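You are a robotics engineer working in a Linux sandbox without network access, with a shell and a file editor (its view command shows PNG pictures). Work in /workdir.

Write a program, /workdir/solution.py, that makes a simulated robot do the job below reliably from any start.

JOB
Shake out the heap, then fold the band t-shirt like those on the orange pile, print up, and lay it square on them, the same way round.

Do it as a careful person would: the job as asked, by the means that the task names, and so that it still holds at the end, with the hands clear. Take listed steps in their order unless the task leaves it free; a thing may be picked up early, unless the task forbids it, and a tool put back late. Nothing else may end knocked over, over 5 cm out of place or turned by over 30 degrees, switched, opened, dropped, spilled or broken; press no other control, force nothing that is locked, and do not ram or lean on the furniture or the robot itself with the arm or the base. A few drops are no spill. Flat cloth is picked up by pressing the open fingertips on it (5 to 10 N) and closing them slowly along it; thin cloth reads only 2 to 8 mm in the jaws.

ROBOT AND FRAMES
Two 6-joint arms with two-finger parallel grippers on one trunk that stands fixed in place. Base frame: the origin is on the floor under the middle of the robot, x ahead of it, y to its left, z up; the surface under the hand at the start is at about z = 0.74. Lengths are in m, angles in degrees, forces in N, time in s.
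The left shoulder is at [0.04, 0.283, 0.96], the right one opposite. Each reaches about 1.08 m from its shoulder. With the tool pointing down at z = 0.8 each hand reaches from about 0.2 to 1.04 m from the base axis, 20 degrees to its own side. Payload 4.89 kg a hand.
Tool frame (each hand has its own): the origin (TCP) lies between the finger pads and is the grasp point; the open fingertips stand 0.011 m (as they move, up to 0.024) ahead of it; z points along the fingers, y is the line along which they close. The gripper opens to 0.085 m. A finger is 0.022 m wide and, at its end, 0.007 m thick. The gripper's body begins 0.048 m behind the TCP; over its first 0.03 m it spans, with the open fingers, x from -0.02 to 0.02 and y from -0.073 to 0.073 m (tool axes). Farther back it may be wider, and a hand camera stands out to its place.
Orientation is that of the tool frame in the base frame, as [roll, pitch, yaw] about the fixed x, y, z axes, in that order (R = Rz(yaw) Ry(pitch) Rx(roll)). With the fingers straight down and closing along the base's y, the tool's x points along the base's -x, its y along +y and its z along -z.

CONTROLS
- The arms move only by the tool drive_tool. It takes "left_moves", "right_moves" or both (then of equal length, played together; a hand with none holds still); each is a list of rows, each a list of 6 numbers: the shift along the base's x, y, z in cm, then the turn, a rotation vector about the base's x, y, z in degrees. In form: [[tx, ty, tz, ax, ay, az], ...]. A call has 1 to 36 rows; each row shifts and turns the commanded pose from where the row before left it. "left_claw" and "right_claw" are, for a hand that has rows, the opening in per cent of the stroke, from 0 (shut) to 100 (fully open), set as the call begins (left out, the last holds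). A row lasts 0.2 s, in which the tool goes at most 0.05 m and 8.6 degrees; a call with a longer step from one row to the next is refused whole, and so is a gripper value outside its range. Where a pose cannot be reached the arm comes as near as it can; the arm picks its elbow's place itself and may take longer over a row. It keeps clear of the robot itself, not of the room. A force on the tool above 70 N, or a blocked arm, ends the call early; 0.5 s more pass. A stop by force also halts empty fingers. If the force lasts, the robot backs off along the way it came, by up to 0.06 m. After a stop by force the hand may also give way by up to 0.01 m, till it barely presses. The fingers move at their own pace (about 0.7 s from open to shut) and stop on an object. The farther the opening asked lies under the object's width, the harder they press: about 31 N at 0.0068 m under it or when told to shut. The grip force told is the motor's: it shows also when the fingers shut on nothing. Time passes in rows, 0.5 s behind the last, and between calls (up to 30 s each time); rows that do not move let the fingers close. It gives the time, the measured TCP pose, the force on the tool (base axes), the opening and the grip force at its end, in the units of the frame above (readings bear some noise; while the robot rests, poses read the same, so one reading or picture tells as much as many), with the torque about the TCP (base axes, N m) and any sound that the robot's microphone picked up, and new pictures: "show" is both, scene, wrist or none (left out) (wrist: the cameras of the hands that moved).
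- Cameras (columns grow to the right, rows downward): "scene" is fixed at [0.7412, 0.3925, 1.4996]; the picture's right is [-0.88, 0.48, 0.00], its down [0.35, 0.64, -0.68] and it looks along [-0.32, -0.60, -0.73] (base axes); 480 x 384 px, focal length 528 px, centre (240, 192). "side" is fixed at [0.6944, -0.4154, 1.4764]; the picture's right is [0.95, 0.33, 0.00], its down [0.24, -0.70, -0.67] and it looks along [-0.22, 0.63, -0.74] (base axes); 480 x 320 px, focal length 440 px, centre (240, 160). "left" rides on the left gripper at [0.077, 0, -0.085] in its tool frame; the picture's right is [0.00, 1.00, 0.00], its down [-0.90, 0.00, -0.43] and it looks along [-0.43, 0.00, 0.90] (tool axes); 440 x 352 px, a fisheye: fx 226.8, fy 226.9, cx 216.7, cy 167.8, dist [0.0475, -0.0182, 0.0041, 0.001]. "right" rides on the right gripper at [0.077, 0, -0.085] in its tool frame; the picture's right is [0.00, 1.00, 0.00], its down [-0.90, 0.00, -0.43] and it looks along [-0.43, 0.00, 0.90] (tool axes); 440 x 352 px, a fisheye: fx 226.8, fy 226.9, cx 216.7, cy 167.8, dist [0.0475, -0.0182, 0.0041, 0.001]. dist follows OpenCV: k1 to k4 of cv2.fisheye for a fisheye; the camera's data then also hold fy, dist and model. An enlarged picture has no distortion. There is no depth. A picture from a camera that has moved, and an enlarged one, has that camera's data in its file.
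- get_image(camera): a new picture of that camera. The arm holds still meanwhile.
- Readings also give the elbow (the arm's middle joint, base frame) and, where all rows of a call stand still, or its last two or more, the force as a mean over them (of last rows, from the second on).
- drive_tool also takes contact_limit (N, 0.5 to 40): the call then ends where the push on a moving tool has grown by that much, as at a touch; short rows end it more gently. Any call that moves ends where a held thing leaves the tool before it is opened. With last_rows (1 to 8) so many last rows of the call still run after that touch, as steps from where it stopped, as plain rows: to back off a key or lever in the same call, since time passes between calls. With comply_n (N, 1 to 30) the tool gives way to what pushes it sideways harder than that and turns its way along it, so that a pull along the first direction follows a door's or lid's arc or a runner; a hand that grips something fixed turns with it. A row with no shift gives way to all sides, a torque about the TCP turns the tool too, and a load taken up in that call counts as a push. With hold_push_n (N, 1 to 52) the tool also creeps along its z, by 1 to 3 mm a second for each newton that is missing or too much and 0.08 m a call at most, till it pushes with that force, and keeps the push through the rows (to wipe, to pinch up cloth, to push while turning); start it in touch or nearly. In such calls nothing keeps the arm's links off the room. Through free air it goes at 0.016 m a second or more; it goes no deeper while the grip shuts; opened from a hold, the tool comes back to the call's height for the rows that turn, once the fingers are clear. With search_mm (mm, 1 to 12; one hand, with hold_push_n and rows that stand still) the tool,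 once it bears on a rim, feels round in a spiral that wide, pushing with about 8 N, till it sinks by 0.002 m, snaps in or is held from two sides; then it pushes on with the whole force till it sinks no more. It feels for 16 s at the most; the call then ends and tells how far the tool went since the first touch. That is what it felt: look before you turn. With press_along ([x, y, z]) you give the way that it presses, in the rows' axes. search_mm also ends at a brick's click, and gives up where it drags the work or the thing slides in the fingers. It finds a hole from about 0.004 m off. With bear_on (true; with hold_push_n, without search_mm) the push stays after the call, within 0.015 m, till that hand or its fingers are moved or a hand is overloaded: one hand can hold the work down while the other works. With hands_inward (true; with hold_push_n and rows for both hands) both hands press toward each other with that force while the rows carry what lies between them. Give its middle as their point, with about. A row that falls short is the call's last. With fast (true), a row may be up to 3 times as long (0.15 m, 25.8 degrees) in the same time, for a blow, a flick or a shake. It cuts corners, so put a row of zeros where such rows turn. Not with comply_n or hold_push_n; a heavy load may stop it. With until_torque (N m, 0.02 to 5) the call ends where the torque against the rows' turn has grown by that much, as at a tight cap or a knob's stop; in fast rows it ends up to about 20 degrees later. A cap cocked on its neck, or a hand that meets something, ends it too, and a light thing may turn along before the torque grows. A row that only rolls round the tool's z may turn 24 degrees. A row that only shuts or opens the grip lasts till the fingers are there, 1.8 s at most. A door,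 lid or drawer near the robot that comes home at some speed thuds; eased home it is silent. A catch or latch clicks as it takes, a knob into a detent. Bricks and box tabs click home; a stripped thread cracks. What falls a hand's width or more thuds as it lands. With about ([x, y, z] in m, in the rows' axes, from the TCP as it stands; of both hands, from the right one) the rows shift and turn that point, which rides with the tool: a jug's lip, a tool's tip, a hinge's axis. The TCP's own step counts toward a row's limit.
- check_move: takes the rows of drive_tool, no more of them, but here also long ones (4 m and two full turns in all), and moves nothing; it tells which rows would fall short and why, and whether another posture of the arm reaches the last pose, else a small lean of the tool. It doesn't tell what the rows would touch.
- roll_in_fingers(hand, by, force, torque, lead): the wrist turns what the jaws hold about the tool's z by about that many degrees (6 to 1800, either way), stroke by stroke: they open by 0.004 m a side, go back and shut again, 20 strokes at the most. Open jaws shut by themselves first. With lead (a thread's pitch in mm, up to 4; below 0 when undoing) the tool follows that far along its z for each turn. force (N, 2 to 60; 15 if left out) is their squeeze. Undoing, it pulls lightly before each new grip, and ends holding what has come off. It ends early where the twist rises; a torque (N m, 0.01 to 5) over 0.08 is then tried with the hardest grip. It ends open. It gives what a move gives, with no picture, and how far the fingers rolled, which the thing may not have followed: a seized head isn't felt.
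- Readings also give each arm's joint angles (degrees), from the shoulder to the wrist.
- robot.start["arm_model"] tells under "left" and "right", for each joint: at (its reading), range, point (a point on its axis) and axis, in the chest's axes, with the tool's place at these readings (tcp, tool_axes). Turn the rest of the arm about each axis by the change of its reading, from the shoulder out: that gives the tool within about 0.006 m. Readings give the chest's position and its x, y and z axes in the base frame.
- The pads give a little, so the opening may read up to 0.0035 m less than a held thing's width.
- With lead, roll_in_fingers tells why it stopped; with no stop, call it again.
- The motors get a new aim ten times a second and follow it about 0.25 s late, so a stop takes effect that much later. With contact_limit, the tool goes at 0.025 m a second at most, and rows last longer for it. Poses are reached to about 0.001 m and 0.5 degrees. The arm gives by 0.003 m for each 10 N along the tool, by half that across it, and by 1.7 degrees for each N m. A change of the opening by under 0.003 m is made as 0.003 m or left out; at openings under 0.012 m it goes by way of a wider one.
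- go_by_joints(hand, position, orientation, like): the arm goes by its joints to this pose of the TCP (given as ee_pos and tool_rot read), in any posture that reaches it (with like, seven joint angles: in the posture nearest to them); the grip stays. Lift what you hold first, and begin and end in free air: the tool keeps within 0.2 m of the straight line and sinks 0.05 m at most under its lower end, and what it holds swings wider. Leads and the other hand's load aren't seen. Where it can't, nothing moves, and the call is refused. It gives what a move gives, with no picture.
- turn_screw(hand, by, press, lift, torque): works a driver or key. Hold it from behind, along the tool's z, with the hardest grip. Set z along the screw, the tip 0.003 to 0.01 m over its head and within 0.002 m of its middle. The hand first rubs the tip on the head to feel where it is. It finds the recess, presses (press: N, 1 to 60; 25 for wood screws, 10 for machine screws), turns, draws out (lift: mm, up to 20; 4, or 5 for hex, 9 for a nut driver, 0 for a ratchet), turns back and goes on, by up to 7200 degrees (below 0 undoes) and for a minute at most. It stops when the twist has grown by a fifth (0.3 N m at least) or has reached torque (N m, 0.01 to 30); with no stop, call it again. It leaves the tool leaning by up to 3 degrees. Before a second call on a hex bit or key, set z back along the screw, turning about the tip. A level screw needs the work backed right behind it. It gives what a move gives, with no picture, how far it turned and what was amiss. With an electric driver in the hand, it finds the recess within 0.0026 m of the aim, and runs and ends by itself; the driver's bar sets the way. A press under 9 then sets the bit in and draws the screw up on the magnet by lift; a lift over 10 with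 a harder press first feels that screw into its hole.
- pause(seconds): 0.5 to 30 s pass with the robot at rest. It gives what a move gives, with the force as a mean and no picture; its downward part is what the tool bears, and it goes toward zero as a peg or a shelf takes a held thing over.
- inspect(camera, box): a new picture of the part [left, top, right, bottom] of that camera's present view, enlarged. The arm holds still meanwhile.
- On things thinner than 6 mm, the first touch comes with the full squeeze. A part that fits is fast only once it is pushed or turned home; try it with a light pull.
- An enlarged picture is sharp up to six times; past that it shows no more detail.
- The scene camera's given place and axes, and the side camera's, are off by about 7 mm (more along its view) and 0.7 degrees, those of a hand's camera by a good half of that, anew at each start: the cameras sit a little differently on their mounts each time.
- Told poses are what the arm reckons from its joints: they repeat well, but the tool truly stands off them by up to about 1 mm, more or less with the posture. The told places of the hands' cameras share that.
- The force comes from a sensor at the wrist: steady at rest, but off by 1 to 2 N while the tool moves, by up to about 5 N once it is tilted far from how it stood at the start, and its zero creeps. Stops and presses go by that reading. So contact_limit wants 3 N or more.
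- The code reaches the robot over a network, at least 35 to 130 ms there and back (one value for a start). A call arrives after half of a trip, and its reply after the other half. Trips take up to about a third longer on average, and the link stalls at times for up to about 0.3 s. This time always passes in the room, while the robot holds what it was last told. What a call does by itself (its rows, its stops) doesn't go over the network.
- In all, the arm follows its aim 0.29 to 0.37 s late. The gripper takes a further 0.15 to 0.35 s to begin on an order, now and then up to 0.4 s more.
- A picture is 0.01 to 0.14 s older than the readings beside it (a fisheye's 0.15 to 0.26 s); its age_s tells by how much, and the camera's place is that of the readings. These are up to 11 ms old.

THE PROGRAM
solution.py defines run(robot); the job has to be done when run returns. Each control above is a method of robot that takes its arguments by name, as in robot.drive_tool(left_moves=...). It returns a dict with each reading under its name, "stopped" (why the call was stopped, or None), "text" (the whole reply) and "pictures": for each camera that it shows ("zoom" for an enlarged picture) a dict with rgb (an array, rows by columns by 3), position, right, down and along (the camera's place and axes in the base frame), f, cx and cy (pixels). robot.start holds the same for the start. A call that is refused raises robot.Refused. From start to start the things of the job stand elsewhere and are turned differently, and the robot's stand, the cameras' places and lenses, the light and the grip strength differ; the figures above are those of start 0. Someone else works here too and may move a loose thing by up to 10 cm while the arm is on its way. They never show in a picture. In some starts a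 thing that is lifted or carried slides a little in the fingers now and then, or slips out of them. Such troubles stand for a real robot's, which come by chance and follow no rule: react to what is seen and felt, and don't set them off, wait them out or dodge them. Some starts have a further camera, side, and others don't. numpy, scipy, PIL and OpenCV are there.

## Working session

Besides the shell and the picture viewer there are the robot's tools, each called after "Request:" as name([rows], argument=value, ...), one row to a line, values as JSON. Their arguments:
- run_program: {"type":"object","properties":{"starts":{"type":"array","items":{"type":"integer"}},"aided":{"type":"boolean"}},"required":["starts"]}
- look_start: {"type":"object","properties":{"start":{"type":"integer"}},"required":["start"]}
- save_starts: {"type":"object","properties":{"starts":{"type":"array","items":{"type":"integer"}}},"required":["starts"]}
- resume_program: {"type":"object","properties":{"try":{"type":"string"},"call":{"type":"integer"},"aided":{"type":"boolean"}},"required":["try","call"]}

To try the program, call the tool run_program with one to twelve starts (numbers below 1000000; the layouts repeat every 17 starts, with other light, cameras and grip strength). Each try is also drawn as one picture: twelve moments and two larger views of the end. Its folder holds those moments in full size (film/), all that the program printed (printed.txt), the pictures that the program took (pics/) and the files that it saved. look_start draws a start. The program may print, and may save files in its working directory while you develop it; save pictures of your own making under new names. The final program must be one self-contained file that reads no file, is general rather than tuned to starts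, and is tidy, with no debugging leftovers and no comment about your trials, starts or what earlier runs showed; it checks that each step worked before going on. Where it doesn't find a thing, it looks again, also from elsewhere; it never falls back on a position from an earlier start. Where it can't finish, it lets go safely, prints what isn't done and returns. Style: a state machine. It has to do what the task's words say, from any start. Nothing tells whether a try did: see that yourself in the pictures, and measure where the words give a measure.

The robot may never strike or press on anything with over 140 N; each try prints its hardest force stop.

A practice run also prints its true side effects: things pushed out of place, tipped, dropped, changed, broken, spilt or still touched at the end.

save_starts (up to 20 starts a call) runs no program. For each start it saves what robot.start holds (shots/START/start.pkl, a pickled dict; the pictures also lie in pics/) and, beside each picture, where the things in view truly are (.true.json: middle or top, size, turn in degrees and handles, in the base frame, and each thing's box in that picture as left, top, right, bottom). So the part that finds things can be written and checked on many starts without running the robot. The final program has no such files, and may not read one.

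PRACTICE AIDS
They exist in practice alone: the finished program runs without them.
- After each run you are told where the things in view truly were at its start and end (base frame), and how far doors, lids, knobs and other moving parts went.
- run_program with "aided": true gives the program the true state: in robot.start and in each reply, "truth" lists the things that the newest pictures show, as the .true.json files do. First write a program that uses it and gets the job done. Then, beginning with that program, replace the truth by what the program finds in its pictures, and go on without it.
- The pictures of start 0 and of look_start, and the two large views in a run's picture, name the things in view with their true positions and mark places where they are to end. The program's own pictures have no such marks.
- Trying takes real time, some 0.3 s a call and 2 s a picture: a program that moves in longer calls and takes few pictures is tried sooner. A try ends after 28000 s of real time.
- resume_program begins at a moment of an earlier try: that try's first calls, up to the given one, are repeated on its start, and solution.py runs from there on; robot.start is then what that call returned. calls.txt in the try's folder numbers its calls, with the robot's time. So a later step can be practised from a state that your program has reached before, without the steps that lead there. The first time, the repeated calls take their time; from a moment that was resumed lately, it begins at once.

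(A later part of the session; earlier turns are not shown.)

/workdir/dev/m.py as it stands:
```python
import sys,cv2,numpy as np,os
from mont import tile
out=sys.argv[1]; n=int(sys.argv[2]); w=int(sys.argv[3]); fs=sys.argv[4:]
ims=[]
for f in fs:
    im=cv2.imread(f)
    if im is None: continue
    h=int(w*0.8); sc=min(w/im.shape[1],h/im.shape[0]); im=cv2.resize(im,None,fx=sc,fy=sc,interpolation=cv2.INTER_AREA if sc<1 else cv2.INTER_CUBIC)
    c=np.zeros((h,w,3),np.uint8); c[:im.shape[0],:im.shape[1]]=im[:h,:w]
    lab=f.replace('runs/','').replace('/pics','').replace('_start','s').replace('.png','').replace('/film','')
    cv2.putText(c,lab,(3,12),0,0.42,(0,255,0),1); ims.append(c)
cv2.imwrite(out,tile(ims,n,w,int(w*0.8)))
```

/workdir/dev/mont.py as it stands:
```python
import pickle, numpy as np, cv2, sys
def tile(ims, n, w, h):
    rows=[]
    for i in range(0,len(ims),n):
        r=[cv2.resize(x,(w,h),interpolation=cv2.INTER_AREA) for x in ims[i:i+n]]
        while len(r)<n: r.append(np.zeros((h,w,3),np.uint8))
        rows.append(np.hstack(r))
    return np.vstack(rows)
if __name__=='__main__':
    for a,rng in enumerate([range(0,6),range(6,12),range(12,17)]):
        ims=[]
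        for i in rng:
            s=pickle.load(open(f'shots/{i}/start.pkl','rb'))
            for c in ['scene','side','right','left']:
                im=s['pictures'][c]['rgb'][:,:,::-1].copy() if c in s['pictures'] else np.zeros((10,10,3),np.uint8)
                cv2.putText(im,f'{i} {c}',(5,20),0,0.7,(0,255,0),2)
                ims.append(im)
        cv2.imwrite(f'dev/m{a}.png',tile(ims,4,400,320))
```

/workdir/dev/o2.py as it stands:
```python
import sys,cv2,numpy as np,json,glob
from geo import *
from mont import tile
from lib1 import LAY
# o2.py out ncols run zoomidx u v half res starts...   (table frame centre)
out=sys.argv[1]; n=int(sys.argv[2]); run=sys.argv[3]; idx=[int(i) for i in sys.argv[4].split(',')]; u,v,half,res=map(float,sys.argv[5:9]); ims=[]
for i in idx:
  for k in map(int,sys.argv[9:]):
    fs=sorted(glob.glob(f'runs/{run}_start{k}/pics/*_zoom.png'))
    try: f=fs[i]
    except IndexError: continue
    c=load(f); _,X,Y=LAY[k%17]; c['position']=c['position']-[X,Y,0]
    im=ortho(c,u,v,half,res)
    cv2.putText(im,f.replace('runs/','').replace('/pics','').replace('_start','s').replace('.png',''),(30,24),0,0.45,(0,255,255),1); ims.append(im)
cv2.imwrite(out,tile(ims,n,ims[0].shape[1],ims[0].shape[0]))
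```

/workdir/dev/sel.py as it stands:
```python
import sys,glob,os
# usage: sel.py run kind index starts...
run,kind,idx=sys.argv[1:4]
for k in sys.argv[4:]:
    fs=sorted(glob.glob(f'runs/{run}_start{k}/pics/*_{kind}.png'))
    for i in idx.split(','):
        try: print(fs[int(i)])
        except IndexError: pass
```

Request:
run_program(starts=[0,2,3,4,5,7,8,9,10,12,13,15], aided=true)

```text
start 0: the program ran to its end; ended at 139 s after 60 calls; force stops 0; side effects: none; picture: runs/010_start0/film.png
truly, at the start (base frame, m): band t-shirt middle [0.707, -0.049, 0.784], its own corners (two of the hem, then the upper outer ends) [[0.708, 0.045, 0.744], [0.725, -0.061, 0.742], [0.587, 0.043, 0.752], [0.773, 0.013, 0.741]], the middle of its top edge [0.665, -0.156, 0.744], 12% lying open
truly, at the end (base frame, m): band t-shirt middle [0.455, 0.589, 0.789], its own corners (two of the hem, then the upper outer ends) [[0.668, 0.66, 0.785], [0.593, 0.451, 0.789], [0.493, 0.437, 0.792], [0.517, 0.627, 0.784]], the middle of its top edge [0.588, 0.522, 0.787], 31% lying open; folded band t-shirt middle [0.483, 0.584, 0.769], turned -107.0 degrees; folded band t-shirt middle [0.497, 0.593, 0.749], turned -110.0 degrees
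final [-0.172 -0.198] [0.166 0.158] [-0.049 -0.012] 0.007 [0.474 0.591] -17.7

start 2: the program ran to its end; ended at 145 s after 60 calls; force stops 0; side effects: none; picture: runs/010_start2/film.png
truly, at the start (base frame, m): band t-shirt middle [0.713, -0.058, 0.784], its own corners (two of the hem, then the upper outer ends) [[0.668, 0.024, 0.744], [0.735, -0.06, 0.742], [0.563, -0.037, 0.752], [0.74, 0.029, 0.741]], the middle of its top edge [0.729, -0.172, 0.744], 12% lying open
truly, at the end (base frame, m): band t-shirt middle [0.458, 0.5, 0.792], its own corners (two of the hem, then the upper outer ends) [[0.624, 0.576, 0.781], [0.638, 0.384, 0.783], [0.533, 0.419, 0.792], [0.496, 0.523, 0.796]], the middle of its top edge [0.603, 0.484, 0.786], 29% lying open; folded band t-shirt middle [0.479, 0.516, 0.769], turned -89.0 degrees; folded band t-shirt middle [0.496, 0.522, 0.749], turned -91.0 degrees
final [-0.169 -0.185] [0.166 0.133] [-0.05  -0.016] 0.0084 [0.468 0.511] 0.7

start 3: the program ran to its end; ended at 152 s after 66 calls; force stops 0; side effects: none; picture: runs/010_start3/film.png
truly, at the start (base frame, m): band t-shirt middle [0.765, -0.018, 0.784], its own corners (two of the hem, then the upper outer ends) [[0.722, 0.067, 0.744], [0.787, -0.02, 0.742], [0.616, 0.009, 0.752], [0.795, 0.068, 0.741]], the middle of its top edge [0.777, -0.132, 0.744], 12% lying open; folded band t-shirt middle [0.548, 0.495, 0.769], turned -77.0 degrees
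truly, at the end (base frame, m): band t-shirt middle [0.539, 0.481, 0.79], its own corners (two of the hem, then the upper outer ends) [[0.679, 0.662, 0.782], [0.712, 0.474, 0.787], [0.654, 0.422, 0.788], [0.539, 0.517, 0.784]], the middle of its top edge [0.691, 0.48, 0.789], 30% lying open; folded band t-shirt middle [0.545, 0.502, 0.769], turned -75.0 degrees; folded band t-shirt middle [0.556, 0.498, 0.749], turned -76.0 degrees
final [-0.176 -0.194] [0.171 0.171] [-0.042 -0.02 ] 0.0073 [0.548 0.495] 13.2

start 4: the program ran to its end; ended at 157 s after 66 calls; force stops 0; side effects: none; picture: runs/010_start4/film.png
truly, at the start (base frame, m): band t-shirt middle [0.692, -0.106, 0.784], its own corners (two of the hem, then the upper outer ends) [[0.708, -0.013, 0.744], [0.708, -0.121, 0.742], [0.587, 0.003, 0.752], [0.767, -0.055, 0.741]], the middle of its top edge [0.634, -0.206, 0.744], 12% lying open
truly, at the end (base frame, m): band t-shirt middle [0.427, 0.529, 0.79], its own corners (two of the hem, then the upper outer ends) [[0.564, 0.724, 0.777], [0.598, 0.457, 0.783], [0.529, 0.473, 0.795], [0.449, 0.619, 0.784]], the middle of its top edge [0.584, 0.533, 0.785], 30% lying open; folded band t-shirt middle [0.438, 0.554, 0.769], turned -79.0 degrees; folded band t-shirt middle [0.455, 0.555, 0.749], turned -81.0 degrees
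final [-0.181 -0.163] [0.152 0.17 ] [-0.06  -0.007] 0.0078 [0.445 0.537] 11.7

start 5: the program ran to its end; ended at 128 s after 57 calls; force stops 0; side effects: none; picture: runs/010_start5/film.png
truly, at the start (base frame, m): band t-shirt middle [0.719, -0.175, 0.784], its own corners (two of the hem, then the upper outer ends) [[0.701, -0.082, 0.744], [0.739, -0.183, 0.742], [0.583, -0.107, 0.752], [0.771, -0.1, 0.741]], the middle of its top edge [0.698, -0.288, 0.744], 12% lying open; folded band t-shirt middle [0.49, 0.363, 0.769], turned -98.0 degrees; folded band t-shirt middle [0.506, 0.363, 0.749], turned -101.0 degrees
truly, at the end (base frame, m): band t-shirt middle [0.472, 0.356, 0.789], its own corners (two of the hem, then the upper outer ends) [[0.675, 0.448, 0.784], [0.647, 0.265, 0.793], [0.565, 0.281, 0.79], [0.521, 0.405, 0.784]], the middle of its top edge [0.609, 0.299, 0.789], 31% lying open; folded band t-shirt middle [0.49, 0.363, 0.769], turned -98.0 degrees; folded band t-shirt middle [0.506, 0.363, 0.749], turned -101.0 degrees
final [-0.17  -0.182] [0.178 0.155] [-0.049 -0.027] 0.0083 [0.481 0.367] -8.7

start 7: the program ran to its end; ended at 130 s after 50 calls; force stops 0; side effects: none; picture: runs/010_start7/film.png
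truly, at the start (base frame, m): band t-shirt middle [0.706, 0.147, 0.784], its own corners (two of the hem, then the upper outer ends) [[0.686, 0.239, 0.744], [0.727, 0.139, 0.742], [0.568, 0.21, 0.752], [0.757, 0.223, 0.741]], the middle of its top edge [0.689, 0.033, 0.744], 12% lying open
truly, at the end (base frame, m): band t-shirt middle [0.751, 0.149, 0.751], its own corners (two of the hem, then the upper outer ends) [[0.786, -0.255, 0.742], [0.755, 0.161, 0.762], [0.458, 0.217, 0.745], [0.715, 0.248, 0.75]], the middle of its top edge [0.733, 0.404, 0.742], 42% lying open; folded band t-shirt middle [0.469, 0.699, 0.769], turned -105.0 degrees; folded band t-shirt middle [0.483, 0.706, 0.749], turned -108.0 degrees

start 8: the program ran to its end; ended at 149 s after 66 calls; force stops 0; side effects: none; picture: runs/010_start8/film.png
truly, at the start (base frame, m): band t-shirt middle [0.696, 0.008, 0.784], its own corners (two of the hem, then the upper outer ends) [[0.677, 0.1, 0.744], [0.716, -0.001, 0.742], [0.559, 0.073, 0.752], [0.747, 0.083, 0.741]], the middle of its top edge [0.676, -0.106, 0.744], 12% lying open; folded band t-shirt middle [0.501, 0.667, 0.769], turned -94.0 degrees
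truly, at the end (base frame, m): band t-shirt middle [0.483, 0.669, 0.789], its own corners (two of the hem, then the upper outer ends) [[0.68, 0.784, 0.772], [0.659, 0.568, 0.788], [0.569, 0.573, 0.795], [0.517, 0.727, 0.784]], the middle of its top edge [0.622, 0.638, 0.785], 32% lying open; folded band t-shirt middle [0.491, 0.676, 0.769], turned -93.0 degrees; folded band t-shirt middle [0.506, 0.667, 0.749], turned -96.0 degrees
final [-0.185 -0.175] [0.172 0.172] [-0.054  0.002] 0.0085 [0.494 0.672] -3.4

start 9: the program ran to its end; ended at 176 s after 72 calls; force stops 0; side effects: none; picture: runs/010_start9/film.png
truly, at the start (base frame, m): band t-shirt middle [0.705, -0.084, 0.784], its own corners (two of the hem, then the upper outer ends) [[0.687, 0.008, 0.744], [0.725, -0.093, 0.742], [0.569, -0.017, 0.752], [0.758, -0.01, 0.741]], the middle of its top edge [0.684, -0.197, 0.744], 12% lying open
truly, at the end (base frame, m): band t-shirt middle [0.46, 0.569, 0.789], its own corners (two of the hem, then the upper outer ends) [[0.569, 0.687, 0.786], [0.619, 0.479, 0.754], [0.615, 0.45, 0.745], [0.47, 0.628, 0.784]], the middle of its top edge [0.597, 0.575, 0.787], 30% lying open; folded band t-shirt middle [0.469, 0.587, 0.769], turned -71.0 degrees; folded band t-shirt middle [0.481, 0.582, 0.749], turned -73.0 degrees
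final [-0.173 -0.188] [0.166 0.172] [-0.04   0.008] 0.0091 [0.459 0.572] 19.4

start 10: the program ran to its end; ended at 163 s after 66 calls; force stops 0; side effects: none; picture: runs/010_start10/film.png
truly, at the start (base frame, m): band t-shirt middle [0.727, 0.054, 0.784], its own corners (two of the hem, then the upper outer ends) [[0.718, 0.147, 0.744], [0.747, 0.043, 0.742], [0.598, 0.132, 0.752], [0.786, 0.123, 0.741]], the middle of its top edge [0.697, -0.057, 0.744], 12% lying open; folded band t-shirt middle [0.531, 0.651, 0.769], turned -74.0 degrees; folded band t-shirt middle [0.543, 0.66, 0.749], turned -76.0 degrees
truly, at the end (base frame, m): band t-shirt middle [0.518, 0.649, 0.789], its own corners (two of the hem, then the upper outer ends) [[0.667, 0.843, 0.762], [0.735, 0.555, 0.767], [0.618, 0.589, 0.784], [0.506, 0.693, 0.785]], the middle of its top edge [0.656, 0.678, 0.785], 32% lying open; folded band t-shirt middle [0.539, 0.667, 0.769], turned -72.0 degrees
final [-0.162 -0.188] [0.177 0.174] [-0.046  0.008] 0.0087 [0.522 0.649] 17.8

start 12: the program ran to its end; ended at 151 s after 66 calls; force stops 0; side effects: none; picture: runs/010_start12/film.png
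truly, at the start (base frame, m): band t-shirt middle [0.727, 0.117, 0.784], its own corners (two of the hem, then the upper outer ends) [[0.735, 0.211, 0.744], [0.744, 0.103, 0.742], [0.614, 0.219, 0.752], [0.798, 0.174, 0.741]], the middle of its top edge [0.676, 0.014, 0.744], 12% lying open; folded band t-shirt middle [0.457, 0.669, 0.769], turned -94.0 degrees; folded band t-shirt middle [0.473, 0.668, 0.749], turned -96.0 degrees
truly, at the end (base frame, m): band t-shirt middle [0.439, 0.662, 0.79], its own corners (two of the hem, then the upper outer ends) [[0.609, 0.761, 0.79], [0.586, 0.543, 0.785], [0.533, 0.642, 0.784], [0.499, 0.731, 0.784]], the middle of its top edge [0.592, 0.611, 0.784], 29% lying open; folded band t-shirt middle [0.453, 0.687, 0.769], turned -94.0 degrees; folded band t-shirt middle [0.471, 0.673, 0.749], turned -97.0 degrees
final [-0.178 -0.171] [0.166 0.163] [-0.037 -0.036] 0.0089 [0.45  0.674] -0.7

start 13: the program ran to its end; ended at 160 s after 66 calls; force stops 0; side effects: none; picture: runs/010_start13/film.png
truly, at the start (base frame, m): band t-shirt middle [0.681, 0.043, 0.784], its own corners (two of the hem, then the upper outer ends) [[0.677, 0.137, 0.744], [0.7, 0.032, 0.742], [0.556, 0.129, 0.752], [0.744, 0.109, 0.741]], the middle of its top edge [0.644, -0.066, 0.744], 12% lying open
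truly, at the end (base frame, m): band t-shirt middle [0.437, 0.719, 0.789], its own corners (two of the hem, then the upper outer ends) [[0.617, 0.846, 0.795], [0.578, 0.589, 0.751], [0.541, 0.672, 0.791], [0.481, 0.774, 0.784]], the middle of its top edge [0.579, 0.687, 0.785], 31% lying open; folded band t-shirt middle [0.454, 0.734, 0.769], turned -86.0 degrees
final [-0.19  -0.178] [0.152 0.176] [-0.07 -0.02] 0.0082 [0.466 0.723] 0.0

start 15: the program ran to its end; ended at 156 s after 66 calls; force stops 0; side effects: none; picture: runs/010_start15/film.png
truly, at the start (base frame, m): band t-shirt middle [0.693, -0.076, 0.784], its own corners (two of the hem, then the upper outer ends) [[0.648, 0.007, 0.744], [0.715, -0.078, 0.742], [0.543, -0.054, 0.752], [0.721, 0.011, 0.741]], the middle of its top edge [0.709, -0.19, 0.744], 12% lying open
truly, at the end (base frame, m): band t-shirt middle [0.459, 0.563, 0.787], its own corners (two of the hem, then the upper outer ends) [[0.577, 0.75, 0.789], [0.654, 0.46, 0.754], [0.554, 0.515, 0.784], [0.479, 0.653, 0.784]], the middle of its top edge [0.612, 0.598, 0.784], 31% lying open; folded band t-shirt middle [0.462, 0.586, 0.769], turned -66.0 degrees
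final [-0.194 -0.178] [0.159 0.182] [-0.05  -0.013] 0.0085 [0.477 0.575] 18.4
```

```bash
cd /workdir; for k in 0 2 3 4 5 7 8 9 10 12 13 15; do echo == $k; grep -E '^   \*|^layout|STOP.*(blocked|limit)|out of reach' runs/010_start$k/log.txt | grep -v changed | cut -c1-200; done; python dev/o2.py dev/v.png 4 010 -1 0.02 0.62 0.3 0.0016 0 2 3 4 5 8 9 10 12 13 15
```

```text
== 0
layout 0 {'ROLL': 0.09, 'CUFF_TIP': True, 'LAY_SPEED': 0.2}
   * diag 1 0.0034 True 130.5 [-0.589  0.249]
   * assess 87.8 0.673 0.504 0.724 False
   * flat 0.0075 89.0 [0.3   0.365]
   * far -0.119 -0.107
   * assess 86.2 0.666 0.29 0.93 False
   * widths [0.277, 0.28, 0.283, 0.277, 0.28, 0.277, 0.274]
   * shift 0.05 lead 0.011 height 0.12 strip [0.663 0.293] 85.9
   * assess 90.0 0.33 0.3 0.912 True
   * pack -90.0 0.321 0.294 0.921 [-0.038 -0.003] 0.0079
   * pile [0.474 0.591] -17.7 0.343 0.272 shift [ 0. -0.] 0.068
   * pack -89.2 0.322 0.299 0.91 [-0.04  -0.006] 0.0078
   * pile [0.474 0.591] -17.7 0.343 0.272
   * hang
   * final [-0.172 -0.198] [0.166 0.158] [-0.049 -0.012] 0.007 [0.474 0.591] -17.7
== 2
layout 2 {'ROLL': 0.06, 'CUFF_TIP': False, 'LAY_SPEED': 0.2}
   * diag 1 0.0045 True 134.0 [-0.574  0.241]
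   * assess 87.1 0.679 0.501 0.708 False
   * flat 0.0082 93.0 [0.285 0.371]
   * far -0.119 -0.098
   * assess 86.9 0.667 0.287 0.908 False
   * widths [0.28, 0.277, 0.271, 0.271, 0.273, 0.274, 0.271]
   * shift 0.22 lead 0.181 height 0.12 strip [0.717 0.198] 87.6
   * assess 87.4 0.322 0.303 0.903 True
   * pack -93.6 0.315 0.296 0.909 [-0.031 -0.   ] 0.0092
   * pile [0.468 0.512] 0.7 0.345 0.274 shift [ 0. -0.] 0.074
   * pack -92.9 0.319 0.295 0.904 [-0.031 -0.002] 0.0091
   * pile [0.468 0.511] 0.7 0.344 0.274
   * hang
   * final [-0.169 -0.185] [0.166 0.133] [-0.05  -0.016] 0.0084 [0.468 0.511] 0.7
== 3
layout 3 {'ROLL': 0.13, 'CUFF_TIP': True, 'LAY_SPEED': 0.12}
   * diag 1 0.0032 True 133.5 [-0.531  0.229]
   * assess 90.0 0.651 0.501 0.746 False
   * flat 0.0099 89.5 [0.3   0.353]
   * far -0.114 -0.13
   * assess 88.4 0.658 0.279 0.918 False
   * widths [0.267, 0.267, 0.267, 0.27, 0.264, 0.261, 0.264]
   * shift 0.23 lead 0.191 height 0.12 strip [0.764 0.247] 88.5
   * assess 88.4 0.34 0.301 0.891 True
   * pack -91.6 0.334 0.295 0.889 [-0.033 -0.006] 0.0086
   * pile [0.548 0.495] 12.0 0.355 0.282 shift [-0.02 -0.16] 0.156
   * pack -91.5 0.332 0.292 0.892 [-0.034 -0.007] 0.0085
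   * pile [0.562 0.333] 13.2 0.355 0.282
   * hang
   * final [-0.176 -0.194] [0.171 0.171] [-0.042 -0.02 ] 0.0073 [0.548 0.495] 13.2
== 4
layout 4 {'ROLL': 0.09, 'CUFF_TIP': False, 'LAY_SPEED': 0.2}
   * diag 1 0.0029 True 130.5 [-0.549  0.219]
   * assess 88.6 0.698 0.522 0.759 False
   * flat 0.0067 86.5 [0.294 0.35 ]
   * far -0.146 -0.146
   * assess 88.3 0.688 0.283 0.908 False
   * widths [0.261, 0.267, 0.276, 0.279, 0.273, 0.261, 0.249]
   * shift 0.09 lead 0.051 height 0.12 strip [0.633 0.235] 88.7
   * assess 90.0 0.33 0.291 0.92 True
   * pack -90.0 0.321 0.288 0.92 [-0.039 -0.011] 0.0087
   * pile [0.445 0.537] 9.9 0.345 0.274 shift [ 0.06 -0.21] 0.176
   * pack -90.0 0.327 0.288 0.913 [-0.039 -0.011] 0.0088
   * pile [0.542 0.334] 11.7 0.343 0.273
   * hang
   * final [-0.181 -0.163] [0.152 0.17 ] [-0.06  -0.007] 0.0078 [0.445 0.537] 11.7
== 5
layout 5 {'ROLL': 0.06, 'CUFF_TIP': True, 'LAY_SPEED': 0.2}
   * diag 1 0.0031 True 132.0 [-0.578  0.246]
   * assess 87.3 0.684 0.52 0.728 False
   * flat 0.0077 88.0 [0.295 0.372]
   * far -0.141 -0.136
   * assess 85.2 0.667 0.29 0.908 False
   * widths [0.271, 0.277, 0.28, 0.286, 0.28, 0.268, 0.256]
   * shift 0.24 lead 0.201 height 0.12 strip [0.72  0.163] 86.1
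   * assess 88.9 0.323 0.303 0.918 True
   * pack -91.1 0.318 0.298 0.914 [-0.033 -0.02 ] 0.0086
   * pile [0.481 0.369] -9.1 0.349 0.277 shift [ 0. -0.] 0.023
   * pack -91.1 0.318 0.298 0.915 [-0.033 -0.02 ] 0.0086
   * pile [0.481 0.367] -8.7 0.348 0.278
   * hang
   * final [-0.17  -0.182] [0.178 0.155] [-0.049 -0.027] 0.0083 [0.481 0.367] -8.7
== 7
layout 7 {'ROLL': 0.13, 'CUFF_TIP': False, 'LAY_SPEED': 0.12}
   * diag 1 0.0032 True 132.0 [-0.543  0.236]
   * assess 87.9 0.659 0.511 0.711 False
   * flat 0.013 89.5 [0.305 0.364]
   * diag 1 0.0072 False 131.5 [-0.561  0.309]
   * assess 125.7 0.649 0.433 0.49 False
   * flat 0.0171 -88.5 [ 0.195 -0.342]
== 8
layout 8 {'ROLL': 0.09, 'CUFF_TIP': True, 'LAY_SPEED': 0.2}
   * diag 1 0.0044 True 137.0 [-0.557  0.243]
   * assess 89.6 0.674 0.506 0.722 False
   * flat 0.0079 93.5 [0.288 0.364]
   * far -0.124 -0.105
   * assess 90.0 0.657 0.288 0.919 False
   * widths [0.282, 0.285, 0.279, 0.276, 0.27, 0.267, 0.246]
   * shift 0.07 lead 0.031 height 0.12 strip [0.694 0.34 ] 89.7
   * assess 94.4 0.321 0.305 0.912 True
   * pack -85.4 0.315 0.299 0.91 [-0.037 -0.001] 0.0086
   * pile [0.494 0.672] -4.8 0.353 0.282 shift [ 0.06 -0.21] 0.179
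   * pack -85.3 0.316 0.302 0.906 [-0.036 -0.003] 0.0083
   * pile [0.535 0.456] -3.4 0.354 0.282
   * hang
   * final [-0.185 -0.175] [0.172 0.172] [-0.054  0.002] 0.0085 [0.494 0.672] -3.4
== 9
layout 9 {'ROLL': 0.06, 'CUFF_TIP': False, 'LAY_SPEED': 0.12}
   * diag 1 0.0038 True 132.0 [-0.58   0.244]
   * assess 90.0 0.675 0.495 0.74 False
   * flat 0.008 90.0 [0.297 0.351]
   * far -0.11 -0.125
   * assess 90.0 0.66 0.282 0.911 False
   * widths [0.279, 0.273, 0.267, 0.27, 0.261, 0.261, 0.246]
   * shift 0.15 lead 0.111 height 0.12 strip [0.673 0.239] 90.1
   * assess 90.7 0.332 0.293 0.889 True
   * pack -90.0 0.327 0.285 0.894 [-0.023 -0.011] 0.0084
   * pile [0.459 0.572] 17.5 0.347 0.277 shift [ 0.   -0.28] 0.18
   * pack -89.3 0.326 0.288 0.894 [-0.022 -0.012] 0.0082
   * pile [0.545 0.311] 19.4 0.348 0.277
   * hang
   * final [-0.173 -0.188] [0.166 0.172] [-0.04   0.008] 0.0091 [0.459 0.572] 19.4
== 10
layout 10 {'ROLL': 0.13, 'CUFF_TIP': True, 'LAY_SPEED': 0.2}
   * diag 1 0.0036 True 130.5 [-0.535  0.203]
   * assess 90.6 0.665 0.508 0.712 False
   * flat 0.0107 93.5 [0.274 0.374]
   * far -0.116 -0.14
   * assess 90.3 0.664 0.293 0.891 False
   * widths [0.261, 0.27, 0.273, 0.276, 0.279, 0.279, 0.279]
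   * shift 0.04 lead 0.001 height 0.12 strip [0.689 0.399] 89.2
   * assess 89.3 0.334 0.306 0.91 True
   * pack -90.0 0.33 0.297 0.911 [-0.039  0.011] 0.0104
   * pile [0.522 0.649] 15.4 0.349 0.277 shift [-0.05 -0.34] 0.197
   * pack -90.0 0.333 0.297 0.904 [-0.037  0.01 ] 0.0095
   * pile [0.568 0.309] 17.8 0.347 0.276
   * hang
   * final [-0.162 -0.188] [0.177 0.174] [-0.046  0.008] 0.0087 [0.522 0.649] 17.8
== 12
layout 12 {'ROLL': 0.09, 'CUFF_TIP': False, 'LAY_SPEED': 0.2}
   * diag 1 0.0045 True 136.5 [-0.565  0.256]
   * assess 88.8 0.677 0.524 0.752 False
   * flat 0.006 89.5 [0.288 0.369]
   * far -0.146 -0.138
   * assess 88.5 0.668 0.282 0.932 False
   * widths [0.27, 0.27, 0.276, 0.276, 0.27, 0.264, 0.255]
   * shift 0.04 lead -0.004 height 0.13 strip [0.708 0.458] 89.0
   * assess 91.9 0.328 0.299 0.885 True
   * pack -88.1 0.321 0.296 0.878 [-0.02  -0.032] 0.0092
   * pile [0.45  0.674] -3.4 0.35 0.28 shift [ 0.1  -0.22] 0.189
   * pack -88.3 0.322 0.293 0.879 [-0.02  -0.032] 0.0089
   * pile [0.528 0.447] -0.7 0.349 0.28
   * hang
   * final [-0.178 -0.171] [0.166 0.163] [-0.037 -0.036] 0.0089 [0.45  0.674] -0.7
== 13
layout 13 {'ROLL': 0.06, 'CUFF_TIP': True, 'LAY_SPEED': 0.2}
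   * diag 1 0.0034 True 132.0 [-0.592  0.256]
   * assess 90.0 0.696 0.528 0.733 False
   * flat 0.0054 90.0 [0.284 0.382]
   * far -0.15 -0.136
   * assess 88.0 0.679 0.287 0.925 False
   * widths [0.264, 0.27, 0.279, 0.282, 0.276, 0.273, 0.264]
   * shift 0.04 lead 0.001 height 0.12 strip [0.644 0.423] 88.2
   * assess 91.2 0.337 0.304 0.887 True
   * pack -90.0 0.33 0.297 0.891 [-0.037 -0.026] 0.0102
   * pile [0.466 0.723] -0.7 0.349 0.277 shift [ 0.04 -0.3 ] 0.19
   * pack -90.0 0.333 0.297 0.888 [-0.038 -0.027] 0.0097
   * pile [0.509 0.427] 0.0 0.348 0.276
   * hang
   * final [-0.19  -0.178] [0.152 0.176] [-0.07 -0.02] 0.0082 [0.466 0.723] 0.0
== 15
layout 15 {'ROLL': 0.13, 'CUFF_TIP': False, 'LAY_SPEED': 0.2}
   * diag 1 0.003 True 133.0 [-0.559  0.253]
   * assess 85.5 0.675 0.506 0.738 False
   * flat 0.0091 87.5 [0.297 0.382]
   * far -0.134 -0.125
   * assess 86.3 0.668 0.3 0.926 False
   * widths [0.277, 0.283, 0.289, 0.289, 0.292, 0.289, 0.289]
   * shift 0.07 lead 0.031 height 0.12 strip [0.677 0.278] 85.7
   * assess 85.2 0.329 0.316 0.913 True
   * pack -95.2 0.324 0.31 0.91 [-0.03 -0.01] 0.009
   * pile [0.477 0.575] 17.8 0.351 0.279 shift [ 0.   -0.28] 0.177
   * pack -96.7 0.325 0.312 0.907 [-0.031 -0.01 ] 0.0088
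   * pile [0.564 0.303] 18.4 0.351 0.278
   * hang
   * final [-0.194 -0.178] [0.159 0.182] [-0.05  -0.013] 0.0085 [0.477 0.575] 18.4
```

View /workdir/dev/v.png

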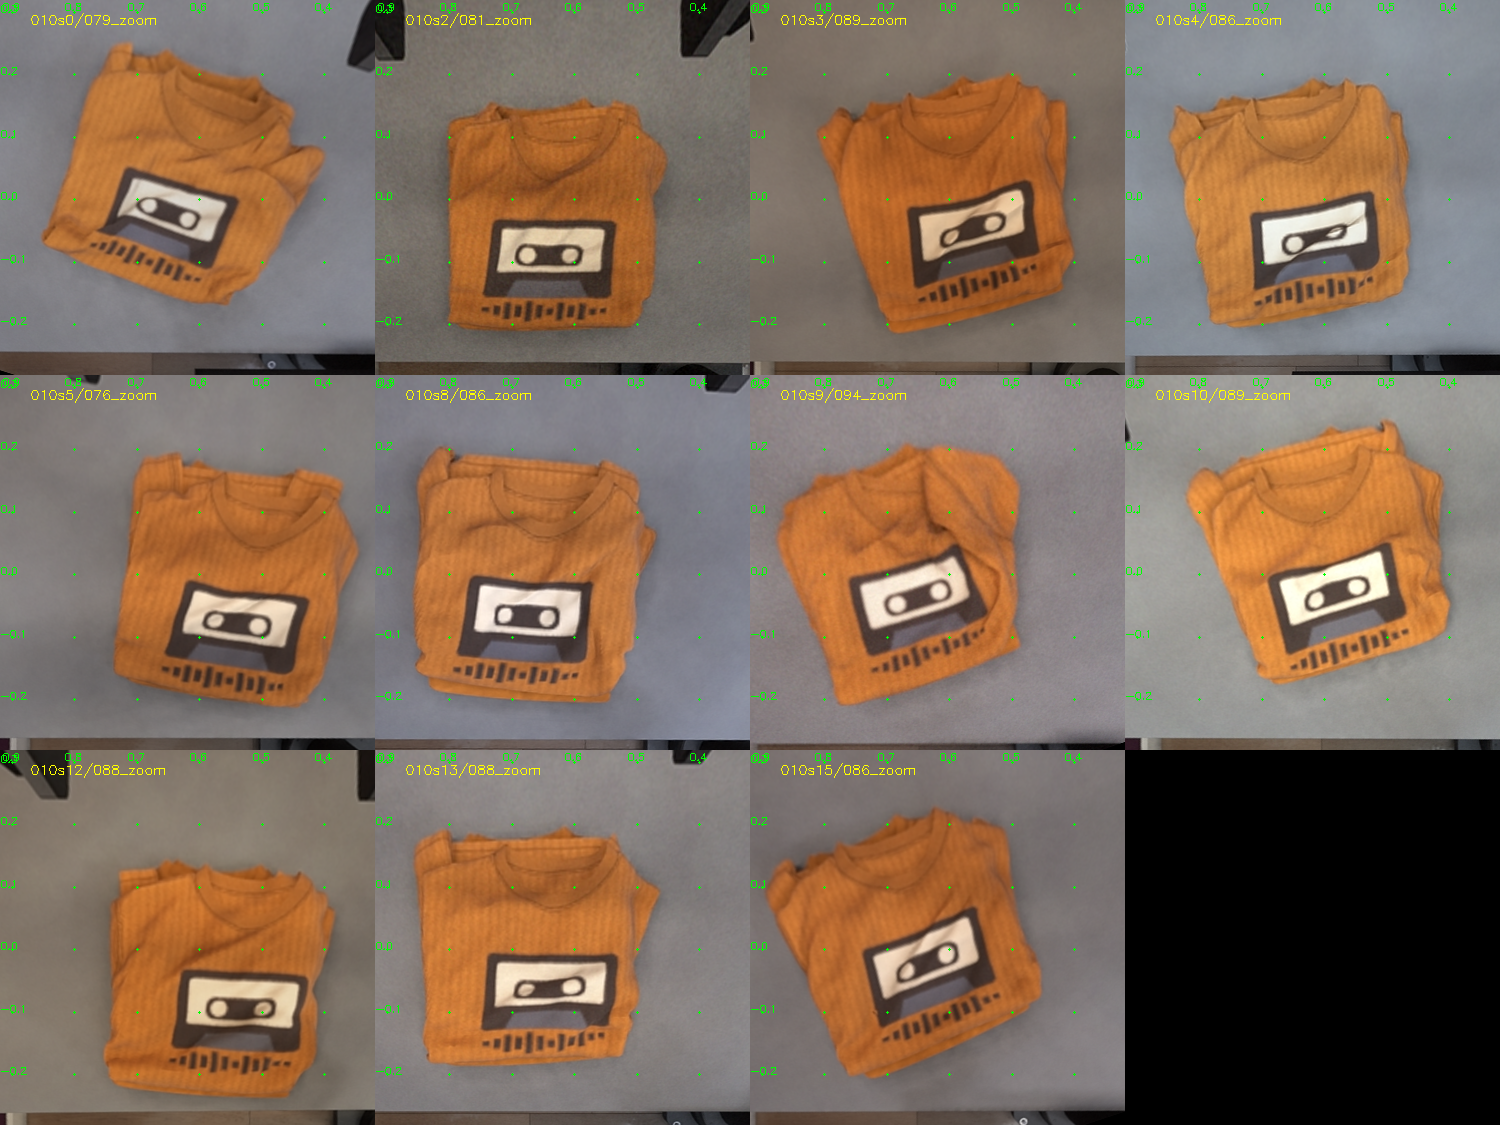

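```bash
cd /workdir; python dev/o2.py dev/v.png 4 010 -2 0.19 -0.05 0.3 0.0016 0 2 3 4 5 8 9 10 12 13 15; python dev/m.py dev/m1.png 4 400 $(python dev/sel.py 010 scene -1 0 2 3 4 5 8 9 10 12 13 15)
```

```text
(no output)
```

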